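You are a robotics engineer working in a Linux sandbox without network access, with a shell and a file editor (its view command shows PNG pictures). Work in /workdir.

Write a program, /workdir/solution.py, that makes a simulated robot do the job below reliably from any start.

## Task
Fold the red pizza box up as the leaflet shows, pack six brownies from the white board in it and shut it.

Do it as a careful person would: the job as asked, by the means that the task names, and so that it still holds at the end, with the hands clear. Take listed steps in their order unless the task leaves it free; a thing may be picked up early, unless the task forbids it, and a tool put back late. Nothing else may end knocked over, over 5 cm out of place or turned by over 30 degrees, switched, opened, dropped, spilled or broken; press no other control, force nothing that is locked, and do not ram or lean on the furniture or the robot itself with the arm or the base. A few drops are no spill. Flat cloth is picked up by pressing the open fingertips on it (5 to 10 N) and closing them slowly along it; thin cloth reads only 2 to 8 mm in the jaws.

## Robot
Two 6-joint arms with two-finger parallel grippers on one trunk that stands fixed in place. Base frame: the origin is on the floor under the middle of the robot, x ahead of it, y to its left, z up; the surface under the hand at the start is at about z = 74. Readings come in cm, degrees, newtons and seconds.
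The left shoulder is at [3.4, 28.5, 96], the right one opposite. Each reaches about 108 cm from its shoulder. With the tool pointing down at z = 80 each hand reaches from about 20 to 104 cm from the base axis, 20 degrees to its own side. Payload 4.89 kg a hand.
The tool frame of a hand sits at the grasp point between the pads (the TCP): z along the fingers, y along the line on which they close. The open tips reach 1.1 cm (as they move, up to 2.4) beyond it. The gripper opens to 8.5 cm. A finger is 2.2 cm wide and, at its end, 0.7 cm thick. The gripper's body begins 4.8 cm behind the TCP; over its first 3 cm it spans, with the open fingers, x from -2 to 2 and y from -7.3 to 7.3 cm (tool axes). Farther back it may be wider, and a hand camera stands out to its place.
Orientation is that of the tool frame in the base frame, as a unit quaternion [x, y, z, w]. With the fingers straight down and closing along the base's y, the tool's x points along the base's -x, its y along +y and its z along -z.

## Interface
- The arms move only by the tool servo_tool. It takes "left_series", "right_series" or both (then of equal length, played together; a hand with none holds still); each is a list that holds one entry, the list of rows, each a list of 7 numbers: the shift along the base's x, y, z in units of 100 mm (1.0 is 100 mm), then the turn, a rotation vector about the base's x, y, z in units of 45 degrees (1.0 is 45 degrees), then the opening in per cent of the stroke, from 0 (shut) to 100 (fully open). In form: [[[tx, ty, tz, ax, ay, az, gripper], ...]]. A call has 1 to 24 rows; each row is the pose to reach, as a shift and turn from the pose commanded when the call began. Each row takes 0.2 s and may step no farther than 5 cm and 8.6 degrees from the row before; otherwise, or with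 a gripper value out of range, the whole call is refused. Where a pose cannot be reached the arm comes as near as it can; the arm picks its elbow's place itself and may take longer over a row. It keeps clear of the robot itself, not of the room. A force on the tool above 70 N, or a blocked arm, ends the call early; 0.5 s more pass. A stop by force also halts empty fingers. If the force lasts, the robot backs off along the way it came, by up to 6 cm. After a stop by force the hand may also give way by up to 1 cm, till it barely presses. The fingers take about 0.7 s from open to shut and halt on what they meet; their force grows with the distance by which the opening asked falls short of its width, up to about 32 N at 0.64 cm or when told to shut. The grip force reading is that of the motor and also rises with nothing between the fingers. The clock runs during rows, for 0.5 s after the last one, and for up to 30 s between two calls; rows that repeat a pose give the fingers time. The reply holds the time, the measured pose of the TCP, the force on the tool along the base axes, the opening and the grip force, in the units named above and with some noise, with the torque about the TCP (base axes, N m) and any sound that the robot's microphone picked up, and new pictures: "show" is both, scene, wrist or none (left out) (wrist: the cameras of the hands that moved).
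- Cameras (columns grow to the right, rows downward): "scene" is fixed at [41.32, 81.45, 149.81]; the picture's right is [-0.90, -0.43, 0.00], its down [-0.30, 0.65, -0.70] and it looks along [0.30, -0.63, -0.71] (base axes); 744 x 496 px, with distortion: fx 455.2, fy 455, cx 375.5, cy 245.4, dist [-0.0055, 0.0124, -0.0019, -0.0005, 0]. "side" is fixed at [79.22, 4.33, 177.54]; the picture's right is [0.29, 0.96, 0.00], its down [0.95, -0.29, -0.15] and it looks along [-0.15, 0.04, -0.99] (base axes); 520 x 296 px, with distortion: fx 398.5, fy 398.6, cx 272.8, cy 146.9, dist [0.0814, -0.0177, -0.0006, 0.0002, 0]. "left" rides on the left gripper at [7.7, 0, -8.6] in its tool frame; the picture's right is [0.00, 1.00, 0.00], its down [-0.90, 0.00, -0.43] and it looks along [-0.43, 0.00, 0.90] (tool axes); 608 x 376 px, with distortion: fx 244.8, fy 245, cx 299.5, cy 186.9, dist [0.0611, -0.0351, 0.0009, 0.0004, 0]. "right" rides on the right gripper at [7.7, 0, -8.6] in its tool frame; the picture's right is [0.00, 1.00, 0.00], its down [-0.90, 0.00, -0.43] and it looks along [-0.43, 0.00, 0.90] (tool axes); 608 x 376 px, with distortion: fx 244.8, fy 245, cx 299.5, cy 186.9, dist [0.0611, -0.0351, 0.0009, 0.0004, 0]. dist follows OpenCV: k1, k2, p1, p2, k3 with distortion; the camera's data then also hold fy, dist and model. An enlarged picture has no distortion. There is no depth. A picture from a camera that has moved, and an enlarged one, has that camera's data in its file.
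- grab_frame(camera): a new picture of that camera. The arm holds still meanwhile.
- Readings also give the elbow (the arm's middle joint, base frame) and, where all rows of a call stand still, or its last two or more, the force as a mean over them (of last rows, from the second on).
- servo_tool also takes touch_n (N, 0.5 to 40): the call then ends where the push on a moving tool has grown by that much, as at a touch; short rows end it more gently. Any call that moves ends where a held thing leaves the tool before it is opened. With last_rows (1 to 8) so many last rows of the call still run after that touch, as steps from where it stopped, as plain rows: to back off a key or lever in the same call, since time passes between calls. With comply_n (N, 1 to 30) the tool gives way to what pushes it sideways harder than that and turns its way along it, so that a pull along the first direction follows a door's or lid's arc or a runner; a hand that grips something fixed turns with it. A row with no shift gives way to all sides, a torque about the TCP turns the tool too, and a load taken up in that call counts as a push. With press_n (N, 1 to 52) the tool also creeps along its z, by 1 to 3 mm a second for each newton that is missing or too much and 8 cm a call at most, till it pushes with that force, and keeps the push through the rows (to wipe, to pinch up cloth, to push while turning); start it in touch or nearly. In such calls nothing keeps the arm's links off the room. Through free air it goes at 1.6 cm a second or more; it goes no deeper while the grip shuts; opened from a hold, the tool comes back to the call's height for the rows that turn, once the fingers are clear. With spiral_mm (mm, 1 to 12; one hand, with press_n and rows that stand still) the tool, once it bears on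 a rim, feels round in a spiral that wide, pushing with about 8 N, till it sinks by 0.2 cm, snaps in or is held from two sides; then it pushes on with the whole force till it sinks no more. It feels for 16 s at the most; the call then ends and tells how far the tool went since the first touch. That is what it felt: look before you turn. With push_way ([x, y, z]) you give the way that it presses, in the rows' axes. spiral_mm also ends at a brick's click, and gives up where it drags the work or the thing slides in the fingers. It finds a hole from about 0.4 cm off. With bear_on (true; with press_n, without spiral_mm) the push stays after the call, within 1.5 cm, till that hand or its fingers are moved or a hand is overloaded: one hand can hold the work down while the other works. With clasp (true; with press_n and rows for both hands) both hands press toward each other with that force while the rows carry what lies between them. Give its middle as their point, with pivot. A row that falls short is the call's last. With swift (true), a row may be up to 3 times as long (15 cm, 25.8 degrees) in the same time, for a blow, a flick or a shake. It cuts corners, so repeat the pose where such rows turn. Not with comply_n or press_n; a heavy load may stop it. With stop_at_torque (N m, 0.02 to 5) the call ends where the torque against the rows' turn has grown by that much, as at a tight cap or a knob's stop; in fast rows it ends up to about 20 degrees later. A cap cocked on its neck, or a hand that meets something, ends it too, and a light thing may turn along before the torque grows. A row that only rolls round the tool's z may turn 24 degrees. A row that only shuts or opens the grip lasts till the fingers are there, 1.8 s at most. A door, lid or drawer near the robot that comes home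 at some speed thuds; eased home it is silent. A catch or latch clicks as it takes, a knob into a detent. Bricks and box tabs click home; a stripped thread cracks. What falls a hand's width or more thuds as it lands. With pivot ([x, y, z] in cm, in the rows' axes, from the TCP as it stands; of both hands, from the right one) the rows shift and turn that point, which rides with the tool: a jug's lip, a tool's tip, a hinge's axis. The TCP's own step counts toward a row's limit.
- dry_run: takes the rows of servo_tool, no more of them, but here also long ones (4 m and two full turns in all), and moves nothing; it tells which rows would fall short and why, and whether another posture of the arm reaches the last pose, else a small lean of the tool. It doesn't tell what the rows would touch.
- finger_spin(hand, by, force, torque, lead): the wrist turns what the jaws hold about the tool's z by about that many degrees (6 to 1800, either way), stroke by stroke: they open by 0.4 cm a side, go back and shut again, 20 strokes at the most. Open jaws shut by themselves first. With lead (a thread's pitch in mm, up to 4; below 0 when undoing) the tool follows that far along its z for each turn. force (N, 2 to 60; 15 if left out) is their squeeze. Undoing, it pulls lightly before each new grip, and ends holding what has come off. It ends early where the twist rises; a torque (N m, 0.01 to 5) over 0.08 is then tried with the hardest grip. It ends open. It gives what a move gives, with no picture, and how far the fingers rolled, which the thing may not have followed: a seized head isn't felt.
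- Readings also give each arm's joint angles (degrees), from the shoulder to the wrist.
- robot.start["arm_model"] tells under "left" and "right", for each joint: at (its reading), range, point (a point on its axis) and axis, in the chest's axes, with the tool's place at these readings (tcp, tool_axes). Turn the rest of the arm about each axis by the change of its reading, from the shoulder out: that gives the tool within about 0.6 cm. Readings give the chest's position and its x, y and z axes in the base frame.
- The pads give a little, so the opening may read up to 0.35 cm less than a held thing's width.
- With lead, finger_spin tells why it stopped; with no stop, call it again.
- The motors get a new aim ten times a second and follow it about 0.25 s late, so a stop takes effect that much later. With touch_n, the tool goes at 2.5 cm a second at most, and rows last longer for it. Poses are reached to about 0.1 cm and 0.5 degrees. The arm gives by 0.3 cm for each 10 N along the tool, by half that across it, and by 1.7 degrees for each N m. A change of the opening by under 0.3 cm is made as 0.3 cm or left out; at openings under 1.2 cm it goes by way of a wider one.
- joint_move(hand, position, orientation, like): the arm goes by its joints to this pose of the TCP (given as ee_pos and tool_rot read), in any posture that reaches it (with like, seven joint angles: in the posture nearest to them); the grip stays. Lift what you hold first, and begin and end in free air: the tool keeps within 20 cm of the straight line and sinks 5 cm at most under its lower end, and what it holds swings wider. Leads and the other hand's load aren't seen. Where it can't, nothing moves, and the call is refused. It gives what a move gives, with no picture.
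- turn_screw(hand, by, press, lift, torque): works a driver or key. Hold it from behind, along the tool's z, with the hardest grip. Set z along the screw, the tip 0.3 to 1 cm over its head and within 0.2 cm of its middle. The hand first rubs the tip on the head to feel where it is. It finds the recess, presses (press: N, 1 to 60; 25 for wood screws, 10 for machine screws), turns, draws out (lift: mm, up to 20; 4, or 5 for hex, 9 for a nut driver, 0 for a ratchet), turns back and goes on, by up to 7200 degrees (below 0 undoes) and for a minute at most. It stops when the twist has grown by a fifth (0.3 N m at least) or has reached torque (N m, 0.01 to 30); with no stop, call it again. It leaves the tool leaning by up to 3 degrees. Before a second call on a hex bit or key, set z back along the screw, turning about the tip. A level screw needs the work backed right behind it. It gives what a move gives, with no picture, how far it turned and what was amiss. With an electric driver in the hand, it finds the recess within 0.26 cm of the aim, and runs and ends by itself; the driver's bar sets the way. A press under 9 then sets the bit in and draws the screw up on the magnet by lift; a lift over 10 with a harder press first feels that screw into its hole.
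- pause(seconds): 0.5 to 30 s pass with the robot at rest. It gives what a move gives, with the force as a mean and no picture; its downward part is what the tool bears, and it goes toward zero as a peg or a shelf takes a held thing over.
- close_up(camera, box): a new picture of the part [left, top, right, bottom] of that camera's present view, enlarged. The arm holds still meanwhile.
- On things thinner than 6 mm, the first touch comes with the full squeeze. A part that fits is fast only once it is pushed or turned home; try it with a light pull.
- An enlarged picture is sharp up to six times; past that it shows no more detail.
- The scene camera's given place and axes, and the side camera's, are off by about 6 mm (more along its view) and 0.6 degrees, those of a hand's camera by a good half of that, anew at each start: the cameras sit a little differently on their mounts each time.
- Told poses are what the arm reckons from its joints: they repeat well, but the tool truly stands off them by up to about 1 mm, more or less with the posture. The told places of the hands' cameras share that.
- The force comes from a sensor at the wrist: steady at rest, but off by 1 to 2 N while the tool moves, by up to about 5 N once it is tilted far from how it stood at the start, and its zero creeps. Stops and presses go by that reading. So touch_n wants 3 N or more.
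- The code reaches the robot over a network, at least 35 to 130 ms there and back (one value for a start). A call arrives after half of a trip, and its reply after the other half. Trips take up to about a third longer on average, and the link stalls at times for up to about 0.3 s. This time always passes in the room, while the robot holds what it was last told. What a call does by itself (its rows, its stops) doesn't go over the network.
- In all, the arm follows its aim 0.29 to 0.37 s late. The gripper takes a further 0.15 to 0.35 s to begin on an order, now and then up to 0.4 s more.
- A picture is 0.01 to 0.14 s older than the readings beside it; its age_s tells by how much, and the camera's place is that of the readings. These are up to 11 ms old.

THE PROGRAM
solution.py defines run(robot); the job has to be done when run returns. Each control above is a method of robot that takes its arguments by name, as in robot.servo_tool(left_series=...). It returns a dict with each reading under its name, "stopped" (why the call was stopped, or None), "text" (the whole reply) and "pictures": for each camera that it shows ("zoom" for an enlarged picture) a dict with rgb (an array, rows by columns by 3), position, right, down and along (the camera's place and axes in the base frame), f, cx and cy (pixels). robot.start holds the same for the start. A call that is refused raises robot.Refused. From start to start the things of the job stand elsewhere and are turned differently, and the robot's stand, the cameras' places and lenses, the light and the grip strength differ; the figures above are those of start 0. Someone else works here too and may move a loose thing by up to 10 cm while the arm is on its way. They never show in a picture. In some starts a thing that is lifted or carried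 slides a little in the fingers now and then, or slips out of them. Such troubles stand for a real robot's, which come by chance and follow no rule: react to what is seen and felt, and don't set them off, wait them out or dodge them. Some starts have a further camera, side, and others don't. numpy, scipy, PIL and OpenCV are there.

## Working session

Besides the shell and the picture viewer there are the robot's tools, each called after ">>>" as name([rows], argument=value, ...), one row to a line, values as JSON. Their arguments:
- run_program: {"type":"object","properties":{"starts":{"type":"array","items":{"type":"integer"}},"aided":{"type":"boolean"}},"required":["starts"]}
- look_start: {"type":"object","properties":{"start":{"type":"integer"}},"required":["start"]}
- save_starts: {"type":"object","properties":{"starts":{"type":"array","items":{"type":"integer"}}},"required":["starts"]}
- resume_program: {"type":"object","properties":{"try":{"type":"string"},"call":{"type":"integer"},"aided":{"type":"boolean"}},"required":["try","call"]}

Start 0 reads:
time: 0.0
left_ee_pos: [57.24, 18.41, 98.82]
left_tool_rot: [0.0, 1.0, 0.0, 0.0]
left_force: [0.0, 0.0, 0.0]
left_torque: [0.0, 0.0, 0.0]
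left_opening: 8.52
left_finger_force: 0.0
left_joint angles: [10.9, 11.4, 0.0, 100.5, 111.9, 90.0, 11.0]
left_elbow: [14.09, 39.69, 137.71]
right_ee_pos: [52.66, -19.38, 102.84]
right_tool_rot: [0.001, 1.0, -0.003, -0.002]
right_force: [0.0, 0.0, 0.0]
right_torque: [0.0, 0.0, 0.0]
right_opening: 8.52
right_finger_force: 0.0
right_joint angles: [11.0, 3.6, 0.0, 103.2, 106.6, 90.2, 11.1]
right_elbow: [8.5, -40.79, 138.41]
chest position: [-0.0, -0.0, 96.01]
chest axes: [[1.0, 0.0, 0.0], [0.0, 1.0, 0.0], [0.0, 0.0, 1.0]]
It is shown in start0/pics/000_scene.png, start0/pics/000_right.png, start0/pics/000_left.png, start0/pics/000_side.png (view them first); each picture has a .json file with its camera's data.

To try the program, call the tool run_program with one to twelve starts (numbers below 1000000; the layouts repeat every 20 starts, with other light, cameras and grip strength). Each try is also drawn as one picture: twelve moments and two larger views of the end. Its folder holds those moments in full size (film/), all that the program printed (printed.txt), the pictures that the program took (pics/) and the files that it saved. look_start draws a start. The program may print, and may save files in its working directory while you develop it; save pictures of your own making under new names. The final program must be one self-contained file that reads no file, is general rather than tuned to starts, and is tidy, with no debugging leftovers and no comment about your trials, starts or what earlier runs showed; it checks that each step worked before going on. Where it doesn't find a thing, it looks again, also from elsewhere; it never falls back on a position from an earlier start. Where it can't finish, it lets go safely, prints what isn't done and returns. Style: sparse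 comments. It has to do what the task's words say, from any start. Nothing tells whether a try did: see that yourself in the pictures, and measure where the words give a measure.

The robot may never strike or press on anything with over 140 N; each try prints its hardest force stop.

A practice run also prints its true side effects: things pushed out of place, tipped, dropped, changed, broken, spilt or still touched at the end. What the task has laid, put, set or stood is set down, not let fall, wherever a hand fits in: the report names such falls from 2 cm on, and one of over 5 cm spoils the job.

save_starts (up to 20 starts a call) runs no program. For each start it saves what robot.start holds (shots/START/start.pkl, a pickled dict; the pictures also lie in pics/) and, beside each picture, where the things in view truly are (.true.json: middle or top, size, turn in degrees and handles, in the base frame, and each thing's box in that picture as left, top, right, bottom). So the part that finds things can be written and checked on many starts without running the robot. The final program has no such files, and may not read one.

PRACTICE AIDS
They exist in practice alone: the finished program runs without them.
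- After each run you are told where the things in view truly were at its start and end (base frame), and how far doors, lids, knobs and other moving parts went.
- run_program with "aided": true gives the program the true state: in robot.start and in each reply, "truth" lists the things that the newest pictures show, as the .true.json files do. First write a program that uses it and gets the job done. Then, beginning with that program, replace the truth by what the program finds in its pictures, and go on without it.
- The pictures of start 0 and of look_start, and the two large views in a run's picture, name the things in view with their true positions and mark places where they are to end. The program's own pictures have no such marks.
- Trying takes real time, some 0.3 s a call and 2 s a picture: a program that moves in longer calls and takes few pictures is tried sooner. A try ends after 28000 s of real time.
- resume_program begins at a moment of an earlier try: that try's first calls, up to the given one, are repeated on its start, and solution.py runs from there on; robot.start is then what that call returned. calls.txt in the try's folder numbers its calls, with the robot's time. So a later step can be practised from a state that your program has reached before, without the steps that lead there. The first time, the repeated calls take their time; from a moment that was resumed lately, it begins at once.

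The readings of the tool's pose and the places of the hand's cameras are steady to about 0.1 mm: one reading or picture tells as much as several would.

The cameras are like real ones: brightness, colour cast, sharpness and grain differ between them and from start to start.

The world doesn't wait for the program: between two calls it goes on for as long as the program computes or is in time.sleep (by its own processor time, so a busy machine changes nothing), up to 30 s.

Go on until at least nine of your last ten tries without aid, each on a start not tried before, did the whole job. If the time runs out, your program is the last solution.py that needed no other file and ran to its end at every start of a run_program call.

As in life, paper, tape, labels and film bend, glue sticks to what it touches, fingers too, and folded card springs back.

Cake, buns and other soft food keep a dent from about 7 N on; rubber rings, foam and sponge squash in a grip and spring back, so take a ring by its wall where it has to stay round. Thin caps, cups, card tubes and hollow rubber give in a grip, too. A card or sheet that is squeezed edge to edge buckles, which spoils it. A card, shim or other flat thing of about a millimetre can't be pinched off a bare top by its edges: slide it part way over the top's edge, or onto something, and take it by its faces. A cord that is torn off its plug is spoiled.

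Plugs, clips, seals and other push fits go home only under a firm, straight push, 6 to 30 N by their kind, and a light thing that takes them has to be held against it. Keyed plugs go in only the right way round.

```bash
cd /workdir; ls -laR . | head -50; for f in start0/pics/*.json; do echo $f; cat $f; echo; done; nproc; free -g; python3 -c "import cv2, scipy, numpy; print(cv2.__version__, scipy.__version__, numpy.__version__)"
```

```text
.:
total 16
drwxr-xr-x  4 agent agent 4096 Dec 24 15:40 .
drwxr-xr-x 22 root  root  4096 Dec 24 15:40 ..
drwxr-xr-x  2 agent agent 4096 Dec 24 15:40 pics
drwxr-xr-x  3 agent agent 4096 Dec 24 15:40 start0

./pics:
total 8
drwxr-xr-x 2 agent agent 4096 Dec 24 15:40 .
drwxr-xr-x 4 agent agent 4096 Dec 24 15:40 ..

./start0:
total 12
drwxr-xr-x 3 agent agent 4096 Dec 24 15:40 .
drwxr-xr-x 4 agent agent 4096 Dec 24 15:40 ..
drwxr-xr-x 2 agent agent 4096 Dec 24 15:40 pics

./start0/pics:
total 1528
drwxr-xr-x 2 agent agent   4096 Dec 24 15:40 .
drwxr-xr-x 3 agent agent   4096 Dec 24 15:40 ..
-rw-r--r-- 1 agent agent    271 Jan  1  1970 000_left.json
-rw-r--r-- 1 agent agent 363583 Jan  1  1970 000_left.png
-rw-r--r-- 1 agent agent    272 Jan  1  1970 000_right.json
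-rw-r--r-- 1 agent agent 308664 Jan  1  1970 000_right.png
-rw-r--r-- 1 agent agent    277 Jan  1  1970 000_scene.json
-rw-r--r-- 1 agent agent 597863 Jan  1  1970 000_scene.png
-rw-r--r-- 1 agent agent    269 Jan  1  1970 000_side.json
-rw-r--r-- 1 agent agent 263161 Jan  1  1970 000_side.png
start0/pics/000_left.json
{"position": [49.52, 18.45, 107.48], "right": [-0.0006, 1.0, -0.0014], "down": [0.903, 0.0012, 0.4298], "along": [0.4298, -0.0009, -0.903], "f": 244.8, "cx": 299.5, "cy": 186.9, "fy": 245.0, "dist": [0.0611, -0.0351, 0.0009, 0.0004, 0], "model": "radial", "age_s": 0.035}
start0/pics/000_right.json
{"position": [45.08, -19.43, 111.51], "right": [0.0007, 1.0, -0.006], "down": [0.9039, 0.0019, 0.4278], "along": [0.4278, -0.0058, -0.9039], "f": 244.8, "cx": 299.5, "cy": 186.9, "fy": 245.0, "dist": [0.0611, -0.0351, 0.0009, 0.0004, 0], "model": "radial", "age_s": 0.046}
start0/pics/000_scene.json
{"position": [41.32, 81.45, 149.81], "right": [-0.9048, -0.4258, 0.0], "down": [-0.3036, 0.6452, -0.7011], "along": [0.2985, -0.6344, -0.7131], "f": 455.2, "cx": 375.5, "cy": 245.4, "fy": 455.0, "dist": [-0.0055, 0.0124, -0.0019, -0.0005, 0], "model": "radial", "age_s": 0.025}
start0/pics/000_side.json
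{"position": [79.22, 4.33, 177.54], "right": [0.29, 0.957, 0.0], "down": [0.9458, -0.2866, -0.1529], "along": [-0.1463, 0.0444, -0.9882], "f": 398.5, "cx": 272.8, "cy": 146.9, "fy": 398.6, "dist": [0.0814, -0.0177, -0.0006, 0.0002, 0], "model": "radial", "age_s": 0.05}
2
               total        used        free      shared  buff/cache   available
Mem:               3           0           3           0           0           3
Swap:              0           0           0
4.12.0 1.16.1 2.3.5
```

View /workdir/start0/pics/000_scene.png

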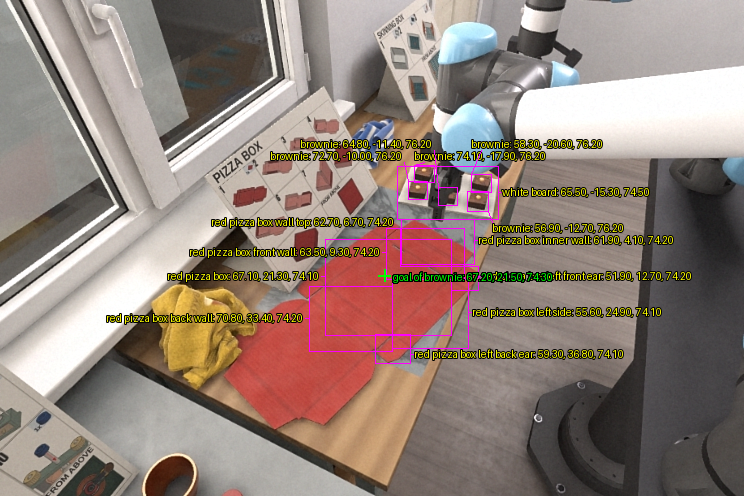

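View /workdir/start0/pics/000_right.png

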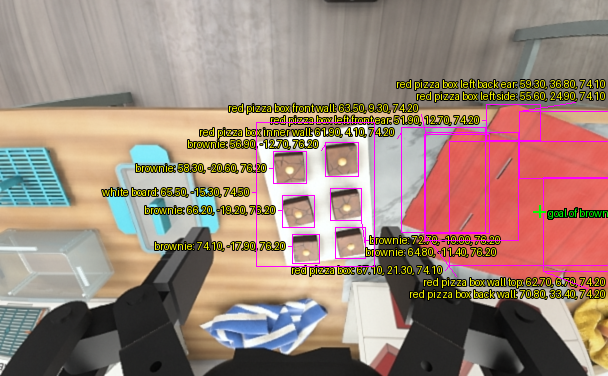

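View /workdir/start0/pics/000_left.png

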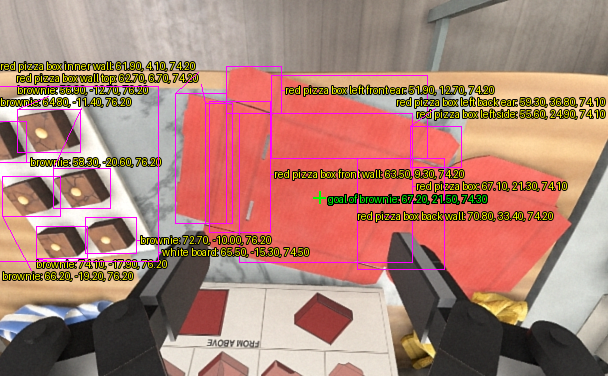

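View /workdir/start0/pics/000_side.png

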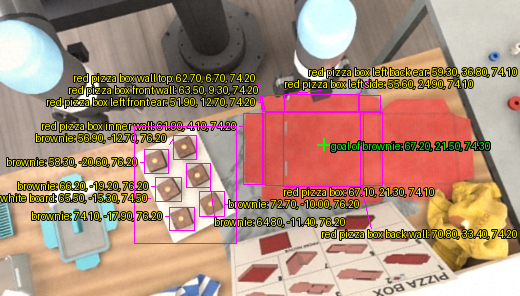

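>>> save_starts(starts=[0,1,2,3,4,5,6,7,8,9,10,11,12,13,14,15,16,17,18,19])

```text
shots/0: start.pkl, pics/000_scene.true.json, pics/000_right.true.json, pics/000_left.true.json, pics/000_side.true.json
shots/1: start.pkl, pics/000_scene.true.json, pics/000_right.true.json, pics/000_left.true.json, pics/000_side.true.json
shots/2: start.pkl, pics/000_scene.true.json, pics/000_right.true.json, pics/000_left.true.json, pics/000_side.true.json
shots/3: start.pkl, pics/000_scene.true.json, pics/000_right.true.json, pics/000_left.true.json, pics/000_side.true.json
shots/4: start.pkl, pics/000_scene.true.json, pics/000_right.true.json, pics/000_left.true.json, pics/000_side.true.json
shots/5: start.pkl, pics/000_scene.true.json, pics/000_right.true.json, pics/000_left.true.json, pics/000_side.true.json
shots/6: start.pkl, pics/000_scene.true.json, pics/000_right.true.json, pics/000_left.true.json, pics/000_side.true.json
shots/7: start.pkl, pics/000_scene.true.json, pics/000_right.true.json, pics/000_left.true.json, pics/000_side.true.json
shots/8: start.pkl, pics/000_scene.true.json, pics/000_right.true.json, pics/000_left.true.json, pics/000_side.true.json
shots/9: start.pkl, pics/000_scene.true.json, pics/000_right.true.json, pics/000_left.true.json, pics/000_side.true.json
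shots/10: start.pkl, pics/000_scene.true.json, pics/000_right.true.json, pics/000_left.true.json, pics/000_side.true.json
shots/11: start.pkl, pics/000_scene.true.json, pics/000_right.true.json, pics/000_left.true.json, pics/000_side.true.json
shots/12: start.pkl, pics/000_scene.true.json, pics/000_right.true.json, pics/000_left.true.json, pics/000_side.true.json
shots/13: start.pkl, pics/000_scene.true.json, pics/000_right.true.json, pics/000_left.true.json, pics/000_side.true.json
shots/14: start.pkl, pics/000_scene.true.json, pics/000_right.true.json, pics/000_left.true.json, pics/000_side.true.json
shots/15: start.pkl, pics/000_scene.true.json, pics/000_right.true.json, pics/000_left.true.json, pics/000_side.true.json
shots/16: start.pkl, pics/000_scene.true.json, pics/000_right.true.json, pics/000_left.true.json, pics/000_side.true.json
shots/17: start.pkl, pics/000_scene.true.json, pics/000_right.true.json, pics/000_left.true.json, pics/000_side.true.json
shots/18: start.pkl, pics/000_scene.true.json, pics/000_right.true.json, pics/000_left.true.json, pics/000_side.true.json
shots/19: start.pkl, pics/000_scene.true.json, pics/000_right.true.json, pics/000_left.true.json, pics/000_side.true.json
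```

```bash
cd /workdir; ls shots/0 shots/0/pics; cat shots/0/pics/000_scene.true.json; echo; cat shots/0/pics/000_left.true.json; echo; python3 -c "
import pickle
s=pickle.load(open('shots/0/start.pkl','rb'))
for k,v in s.items():
    if k=='pictures':
        for c,p in v.items(): print(c,{a:(b if a!='rgb' else b.shape) for a,b in p.items()})
    else: print(k,':',v)
"
```

```text
shots/0:
pics
start.pkl

shots/0/pics:
000_left.json
000_left.png
000_left.true.json
000_right.json
000_right.png
000_right.true.json
000_scene.json
000_scene.png
000_scene.true.json
000_side.json
000_side.png
000_side.true.json
{"time_s": 0.0, "things": [{"name": "red pizza box", "centre": [67.1, 21.3, 74.1], "size": [19.3, 20.3, 0.3], "yaw": -17.0, "tilt": 0, "foot_top_z": [74.0, 74.3], "box": [325, 239, 451, 335]}, {"name": "brownie", "centre": [74.1, -17.9, 76.2], "size": [4.5, 4.5, 2.5], "yaw": 95.0, "tilt": 0, "foot_top_z": [75.0, 77.5], "box": [414, 165, 434, 182]}, {"name": "red pizza box inside", "top": [67.2, 21.5, 74.3], "size": [16.6, 16.6], "yaw": -17.0}, {"name": "brownie", "centre": [66.2, -19.2, 76.2], "size": [4.5, 4.5, 2.5], "yaw": 105.0, "tilt": 0, "foot_top_z": [75.0, 77.5]}, {"name": "brownie", "centre": [72.7, -10.0, 76.2], "size": [4.5, 4.5, 2.5], "yaw": 103.0, "tilt": 0, "foot_top_z": [75.0, 77.5], "box": [408, 181, 427, 199]}, {"name": "brownie", "centre": [58.3, -20.6, 76.2], "size": [4.5, 4.5, 2.5], "yaw": 94.0, "tilt": 0, "foot_top_z": [75.0, 77.5], "box": [471, 174, 491, 192]}, {"name": "brownie", "centre": [64.8, -11.4, 76.2], "size": [4.5, 4.5, 2.5], "yaw": 102.0, "tilt": 0, "foot_top_z": [75.0, 77.5], "box": [438, 187, 457, 205]}, {"name": "brownie", "centre": [56.9, -12.7, 76.2], "size": [4.5, 4.5, 2.5], "yaw": 97.0, "tilt": 0, "foot_top_z": [75.0, 77.5], "box":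 [467, 191, 488, 211]}, {"name": "red pizza box left side", "centre": [55.6, 24.9, 74.1], "moves": "turns", "axis": [0.29, 0.96, 0.0], "pivot": [57.9, 24.2, 74.1], "now": 0.0, "shut_open": [90.0, 0.0], "box": [392, 279, 468, 348]}, {"name": "red pizza box left front ear", "centre": [51.9, 12.7, 74.2], "handles": [[52.2, 10.2, 74.2]], "moves": "turns", "axis": [-0.96, 0.29, 0.0], "pivot": [52.7, 15.5, 74.1], "now": 0.0, "shut_open": [90.0, 0.0], "box": [451, 266, 478, 290]}, {"name": "red pizza box front wall", "centre": [63.5, 9.3, 74.2], "moves": "turns", "axis": [-0.96, 0.29, 0.0], "pivot": [64.2, 11.6, 74.1], "now": 0.0, "shut_open": [90.0, 0.0], "box": [386, 228, 464, 279]}, {"name": "red pizza box wall top", "centre": [62.7, 6.7, 74.2], "moves": "turns", "axis": [-0.96, 0.29, 0.0], "pivot": [62.8, 7.0, 74.2], "now": -0.0, "shut_open": [90.0, 0.0], "box": [400, 228, 464, 266]}, {"name": "red pizza box inner wall", "centre": [61.9, 4.1, 74.2], "handles": [[61.4, 2.6, 74.2]], "moves": "turns", "axis": [-0.96, 0.29, 0.0], "pivot": [62.6, 6.4, 74.2], "now": -0.0, "shut_open": [90.0, 0.0], "box": [401, 219, 474, 264]}, {"name": "red pizza box left back ear", "centre": [59.3, 36.8, 74.1], "handles": [[60.8, 38.5, 74.1]], "moves": "turns", "axis": [0.96, -0.29, 0.0], "pivot": [58.4, 34.3, 74.1], "now": 0.0, "shut_open": [90.0, 0.0], "box": [375, 334, 410, 363]}, {"name": "white board", "centre": [65.5, -15.3, 74.5], "size": [17.0, 25.0, 1.0], "yaw": -80.0, "tilt": 0, "foot_top_z": [74.0, 75.0], "box": [397, 166, 498, 219]}, {"name": "red pizza box back wall", "centre": [70.8, 33.4, 74.2], "moves": "turns", "axis": [0.96, -0.29, 0.0], "pivot": [70.1, 31.1, 74.1], "now": 0.3, "shut_open": [90.0, 0.0], "box": [309, 286, 392, 351]}]}
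{"time_s": 0.0, "things": [{"name": "red pizza box", "centre": [67.1, 21.3, 74.1], "size": [19.3, 20.3, 0.3], "yaw": -17.0, "tilt": 0, "foot_top_z": [74.0, 74.3], "box": [239, 113, 412, 262]}, {"name": "brownie", "centre": [74.1, -17.9, 76.2], "size": [4.5, 4.5, 2.5], "yaw": 95.0, "tilt": 0, "foot_top_z": [75.0, 77.5], "box": [36, 226, 87, 258]}, {"name": "red pizza box inside", "top": [67.2, 21.5, 74.3], "size": [16.6, 16.6], "yaw": -17.0}, {"name": "brownie", "centre": [66.2, -19.2, 76.2], "size": [4.5, 4.5, 2.5], "yaw": 105.0, "tilt": 0, "foot_top_z": [75.0, 77.5], "box": [2, 176, 60, 216]}, {"name": "brownie", "centre": [72.7, -10.0, 76.2], "size": [4.5, 4.5, 2.5], "yaw": 103.0, "tilt": 0, "foot_top_z": [75.0, 77.5], "box": [85, 217, 136, 253]}, {"name": "brownie", "centre": [58.3, -20.6, 76.2], "size": [4.5, 4.5, 2.5], "yaw": 94.0, "tilt": 0, "foot_top_z": [75.0, 77.5], "box": [-30, 121, 26, 162]}, {"name": "brownie", "centre": [64.8, -11.4, 76.2], "size": [4.5, 4.5, 2.5], "yaw": 102.0, "tilt": 0, "foot_top_z": [75.0, 77.5], "box": [53, 168, 110, 208]}, {"name": "brownie", "centre": [56.9, -12.7, 76.2], "size": [4.5, 4.5, 2.5], "yaw": 97.0, "tilt": 0, "foot_top_z": [75.0, 77.5], "box": [17, 109, 80, 152]}, {"name": "red pizza box left side", "centre": [55.6, 24.9, 74.1], "moves": "turns", "axis": [0.29, 0.96, 0.0], "pivot": [57.9, 24.2, 74.1], "now": 0.0, "shut_open": [90.0, 0.0], "box": [271, 75, 427, 158]}, {"name": "red pizza box left front ear", "centre": [51.9, 12.7, 74.2], "handles": [[52.2, 10.2, 74.2]], "moves": "turns", "axis": [-0.96, 0.29, 0.0], "pivot": [52.7, 15.5, 74.1], "now": 0.0, "shut_open": [90.0, 0.0], "box": [226, 66, 281, 113]}, {"name": "red pizza box front wall", "centre": [63.5, 9.3, 74.2], "moves": "turns", "axis": [-0.96, 0.29, 0.0], "pivot":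 [64.2, 11.6, 74.1], "now": 0.0, "shut_open": [90.0, 0.0], "box": [209, 101, 270, 232]}, {"name": "red pizza box wall top", "centre": [62.7, 6.7, 74.2], "moves": "turns", "axis": [-0.96, 0.29, 0.0], "pivot": [62.8, 7.0, 74.2], "now": -0.0, "shut_open": [90.0, 0.0], "box": [205, 103, 232, 223]}, {"name": "red pizza box inner wall", "centre": [61.9, 4.1, 74.2], "handles": [[61.4, 2.6, 74.2]], "moves": "turns", "axis": [-0.96, 0.29, 0.0], "pivot": [62.6, 6.4, 74.2], "now": -0.0, "shut_open": [90.0, 0.0], "box": [175, 93, 226, 223]}, {"name": "red pizza box left back ear", "centre": [59.3, 36.8, 74.1], "handles": [[60.8, 38.5, 74.1]], "moves": "turns", "axis": [0.96, -0.29, 0.0], "pivot": [58.4, 34.3, 74.1], "now": 0.0, "shut_open": [90.0, 0.0], "box": [410, 126, 461, 167]}, {"name": "white board", "centre": [65.5, -15.3, 74.5], "size": [17.0, 25.0, 1.0], "yaw": -80.0, "tilt": 0, "foot_top_z": [74.0, 75.0], "box": [-29, 86, 158, 261]}, {"name": "red pizza box back wall", "centre": [70.8, 33.4, 74.2], "moves": "turns", "axis": [0.96, -0.29, 0.0], "pivot": [70.1, 31.1, 74.1], "now": 0.3, "shut_open": [90.0, 0.0], "box": [357, 158, 444, 269]}]}
stopped : None
text : time: 0.0
left_ee_pos: [57.24, 18.41, 98.82]
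left_tool_rot: [0.0, 1.0, 0.0, 0.0]
left_force: [0.0, 0.0, 0.0]
left_torque: [0.0, 0.0, 0.0]
left_opening: 8.52
left_finger_force: 0.0
left_joint angles: [10.9, 11.4, 0.0, 100.5, 111.9, 90.0, 11.0]
left_elbow: [14.09, 39.69, 137.71]
right_ee_pos: [52.66, -19.38, 102.84]
right_tool_rot: [0.001, 1.0, -0.003, -0.002]
right_force: [0.0, 0.0, 0.0]
right_torque: [0.0, 0.0, 0.0]
right_opening: 8.52
right_finger_force: 0.0
right_joint angles: [11.0, 3.6, 0.0, 103.2, 106.6, 90.2, 11.1]
right_elbow: [8.5, -40.79, 138.41]
chest position: [-0.0, -0.0, 96.01]
chest axes: [[1.0, 0.0, 0.0], [0.0, 1.0, 0.0], [0.0, 0.0, 1.0]]
time : 0.0
left_ee_pos : [57.24, 18.41, 98.82]
left_tool_rot : [0.0, 1.0, 0.0, 0.0]
left_force : [0.0, 0.0, 0.0]
left_torque : [0.0, 0.0, 0.0]
left_opening : 8.52
left_finger_force : 0.0
left_joint angles : [10.9, 11.4, 0.0, 100.5, 111.9, 90.0, 11.0]
left_elbow : [14.09, 39.69, 137.71]
right_ee_pos : [52.66, -19.38, 102.84]
right_tool_rot : [0.001, 1.0, -0.003, -0.002]
right_force : [0.0, 0.0, 0.0]
right_torque : [0.0, 0.0, 0.0]
right_opening : 8.52
right_finger_force : 0.0
right_joint angles : [11.0, 3.6, 0.0, 103.2, 106.6, 90.2, 11.1]
right_elbow : [8.5, -40.79, 138.41]
chest position : [-0.0, -0.0, 96.01]
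chest axes : [[1.0, 0.0, 0.0], [0.0, 1.0, 0.0], [0.0, 0.0, 1.0]]
scene {'position': array([ 41.32,  81.45, 149.81]), 'right': array([-0.9048, -0.4258,  0.    ]), 'down': array([-0.3036,  0.6452, -0.7011]), 'along': array([ 0.2985, -0.6344, -0.7131]), 'f': 455.2, 'cx': 375.5, 'cy': 245.4, 'fy': 455.0, 'dist': array([-0.0055,  0.0124, -0.0019, -0.0005,  0.    ]), 'model': 'radial', 'age_s': 0.025, 'rgb': (496, 744, 3)}
right {'position': array([ 45.08, -19.43, 111.51]), 'right': array([ 7.e-04,  1.e+00, -6.e-03]), 'down': array([0.9039, 0.0019, 0.4278]), 'along': array([ 0.4278, -0.0058, -0.9039]), 'f': 244.8, 'cx': 299.5, 'cy': 186.9, 'fy': 245.0, 'dist': array([ 0.0611, -0.0351,  0.0009,  0.0004,  0.    ]), 'model': 'radial', 'age_s': 0.046, 'rgb': (376, 608, 3)}
left {'position': array([ 49.52,  18.45, 107.48]), 'right': array([-6.0e-04,  1.0e+00, -1.4e-03]), 'down': array([0.903 , 0.0012, 0.4298]), 'along': array([ 4.298e-01, -9.000e-04, -9.030e-01]), 'f': 244.8, 'cx': 299.5, 'cy': 186.9, 'fy': 245.0, 'dist': array([ 0.0611, -0.0351,  0.0009,  0.0004,  0.    ]), 'model': 'radial', 'age_s': 0.035, 'rgb': (376, 608, 3)}
side {'position': array([ 79.22,   4.33, 177.54]), 'right': array([0.29 , 0.957, 0.   ]), 'down': array([ 0.9458, -0.2866, -0.1529]), 'along': array([-0.1463,  0.0444, -0.9882]), 'f': 398.5, 'cx': 272.8, 'cy': 146.9, 'fy': 398.6, 'dist': array([ 0.0814, -0.0177, -0.0006,  0.0002,  0.    ]), 'model': 'radial', 'age_s': 0.05, 'rgb': (296, 520, 3)}
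arm_model : {'left': {'at': [10.94, 11.41, 0.0, 100.48, 111.86, 89.98, 10.96], 'range': [[-170.0, 170.0], [-95.0, 112.0], [0.0, 0.0], [2.0, 164.0], [-66.0, 273.0], [-170.0, 170.0], [-175.0, 175.0]], 'point': [[6.0, 42.0, 0.0], [3.38, 28.45, 0.0], [3.38, 28.45, 0.0], [14.12, 39.72, 41.66], [49.84, 32.82, 27.04], [47.43, 20.35, 27.04], [57.24, 18.45, 17.04]], 'axis': [[0.0, 0.0, -1.0], [0.1897, 0.9818, 0.0], [0.0, 0.0, 0.0], [0.1897, 0.9818, 0.0], [-0.1897, -0.9818, 0.0], [0.9818, -0.1897, -0.0006], [0.0006, 0.0003, 1.0]], 'slides': [False, False, False, False, False, False, False], 'tcp': [57.23, 18.44, 2.83], 'tool_axes': [[-1.0, -0.0003, 0.0006], [-0.0003, 1.0, -0.0003], [-0.0006, -0.0003, -1.0]]}, 'right': {'at': [11.01, 3.61, 0.0, 103.18, 106.57, 90.23, 11.06], 'range': [[-170.0, 170.0], [-95.0, 112.0], [0.0, 0.0], [2.0, 164.0], [-66.0, 273.0], [-170.0, 170.0], [-175.0, 175.0]], 'point': [[6.0, -42.0, 0.0], [3.37, -28.45, 0.0], [3.37, -28.45, 0.0], [8.49, -40.8, 42.42], [45.33, -33.64, 31.09], [42.91, -21.17, 31.09], [52.69, -19.31, 21.06]], 'axis': [[0.0, 0.0, 1.0], [-0.1909, 0.9816, 0.0], [0.0, 0.0, 0.0], [-0.1909, 0.9816, 0.0], [0.1909, -0.9816, 0.0], [-0.9816, -0.1909, 0.0038], [-0.003, -0.0047, -1.0]], 'slides': [False, False, False, False, False, False, False], 'tcp': [52.65, -19.38, 6.85], 'tool_axes': [[-1.0, 0.0009, 0.003], [0.0009, 1.0, -0.0047], [-0.003, -0.0047, -1.0]]}}
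```

```bash
cd /workdir; mkdir -p v; cat > mont.py <<'EOF'
import sys, cv2, numpy as np
def mont(ims, cols, out, scale=1.0, labels=None):
    ims=[cv2.resize(i,None,fx=scale,fy=scale,interpolation=cv2.INTER_AREA if scale<1 else cv2.INTER_CUBIC) if scale!=1 else i.copy() for i in ims]
    h=max(i.shape[0] for i in ims); w=max(i.shape[1] for i in ims)
    rows=(len(ims)+cols-1)//cols
    M=np.zeros((rows*h,cols*w,3),np.uint8)
    for k,i in enumerate(ims):
        if i.ndim==2: i=cv2.cvtColor(i,cv2.COLOR_GRAY2BGR)
        if labels: cv2.putText(i,str(labels[k]),(4,16),cv2.FONT_HERSHEY_SIMPLEX,0.55,(0,0,0),3); cv2.putText(i,str(labels[k]),(4,16),cv2.FONT_HERSHEY_SIMPLEX,0.55,(0,255,255),1)
        M[(k//cols)*h:(k//cols)*h+i.shape[0],(k%cols)*w:(k%cols)*w+i.shape[1]]=i
    cv2.imwrite(out,M)
if __name__=='__main__':
    out=sys.argv[1]; cols=int(sys.argv[2]); sc=float(sys.argv[3]); fs=sys.argv[4:]
    mont([cv2.imread(f) for f in fs],cols,out,sc,[f.split('/')[-1][:-4] if 'shots' not in f else f.split('/')[1] for f in fs])
EOF
python3 mont.py v/sc_a.png 3 0.85 shots/{0,1,2,3,4,5,6,7,8}/pics/000_scene.png
python3 mont.py v/sc_b.png 3 0.85 shots/{9,10,11,12,13,14,15,16,17,18,19}/pics/000_scene.png
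python3 - <<'EOF'
import json,glob,pickle
for s in range(20):
    T={}
    br=set()
    for f in glob.glob(f'shots/{s}/pics/*.true.json'):
        for t in json.load(open(f))['things']:
            if t['name']=='brownie': br.add(tuple(t['centre']+t['size']))
            else: T[t['name']]=t
    st=pickle.load(open(f'shots/{s}/start.pkl','rb'))
    b=T.get('red pizza box'); w=T.get('white board')
    print(s,b['centre'],b['size'],b['yaw'],'board',w['centre'],w['size'],w['yaw'],len(br),list(br)[0][3:], list(st['pictures']), st['left_ee_pos'], st['right_ee_pos'], st['chest position'])
    print('    ',[k.replace('red pizza box ','') for k in T])
EOF
```

```text
0 [67.1, 21.3, 74.1] [19.3, 20.3, 0.3] -17.0 board [65.5, -15.3, 74.5] [17.0, 25.0, 1.0] -80.0 6 (4.5, 4.5, 2.5) ['scene', 'right', 'left', 'side'] [57.24, 18.41, 98.82] [52.66, -19.38, 102.84] [-0.0, -0.0, 96.01]
     ['red pizza box', 'inside', 'left side', 'left front ear', 'front wall', 'wall top', 'inner wall', 'left back ear', 'white board', 'back wall']
1 [56.5, 30.4, 74.1] [19.3, 20.3, 0.3] -3.0 board [60.9, -8.3, 74.5] [17.0, 25.0, 1.0] -98.0 6 (4.5, 4.5, 2.5) ['scene', 'right', 'left', 'side'] [69.13, 36.19, 105.57] [53.87, -15.41, 103.56] [0.0, 0.02, 96.0]
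     ['red pizza box', 'inside', 'leaflet', 'skinning box front clip', 'white board', 'right back ear', 'right side', 'skinning box lid', 'back wall', 'skinning box right clip']Traceback (most recent call last):
  File "<stdin>", line 11, in <module>
TypeError: 'NoneType' object is not subscriptable
```

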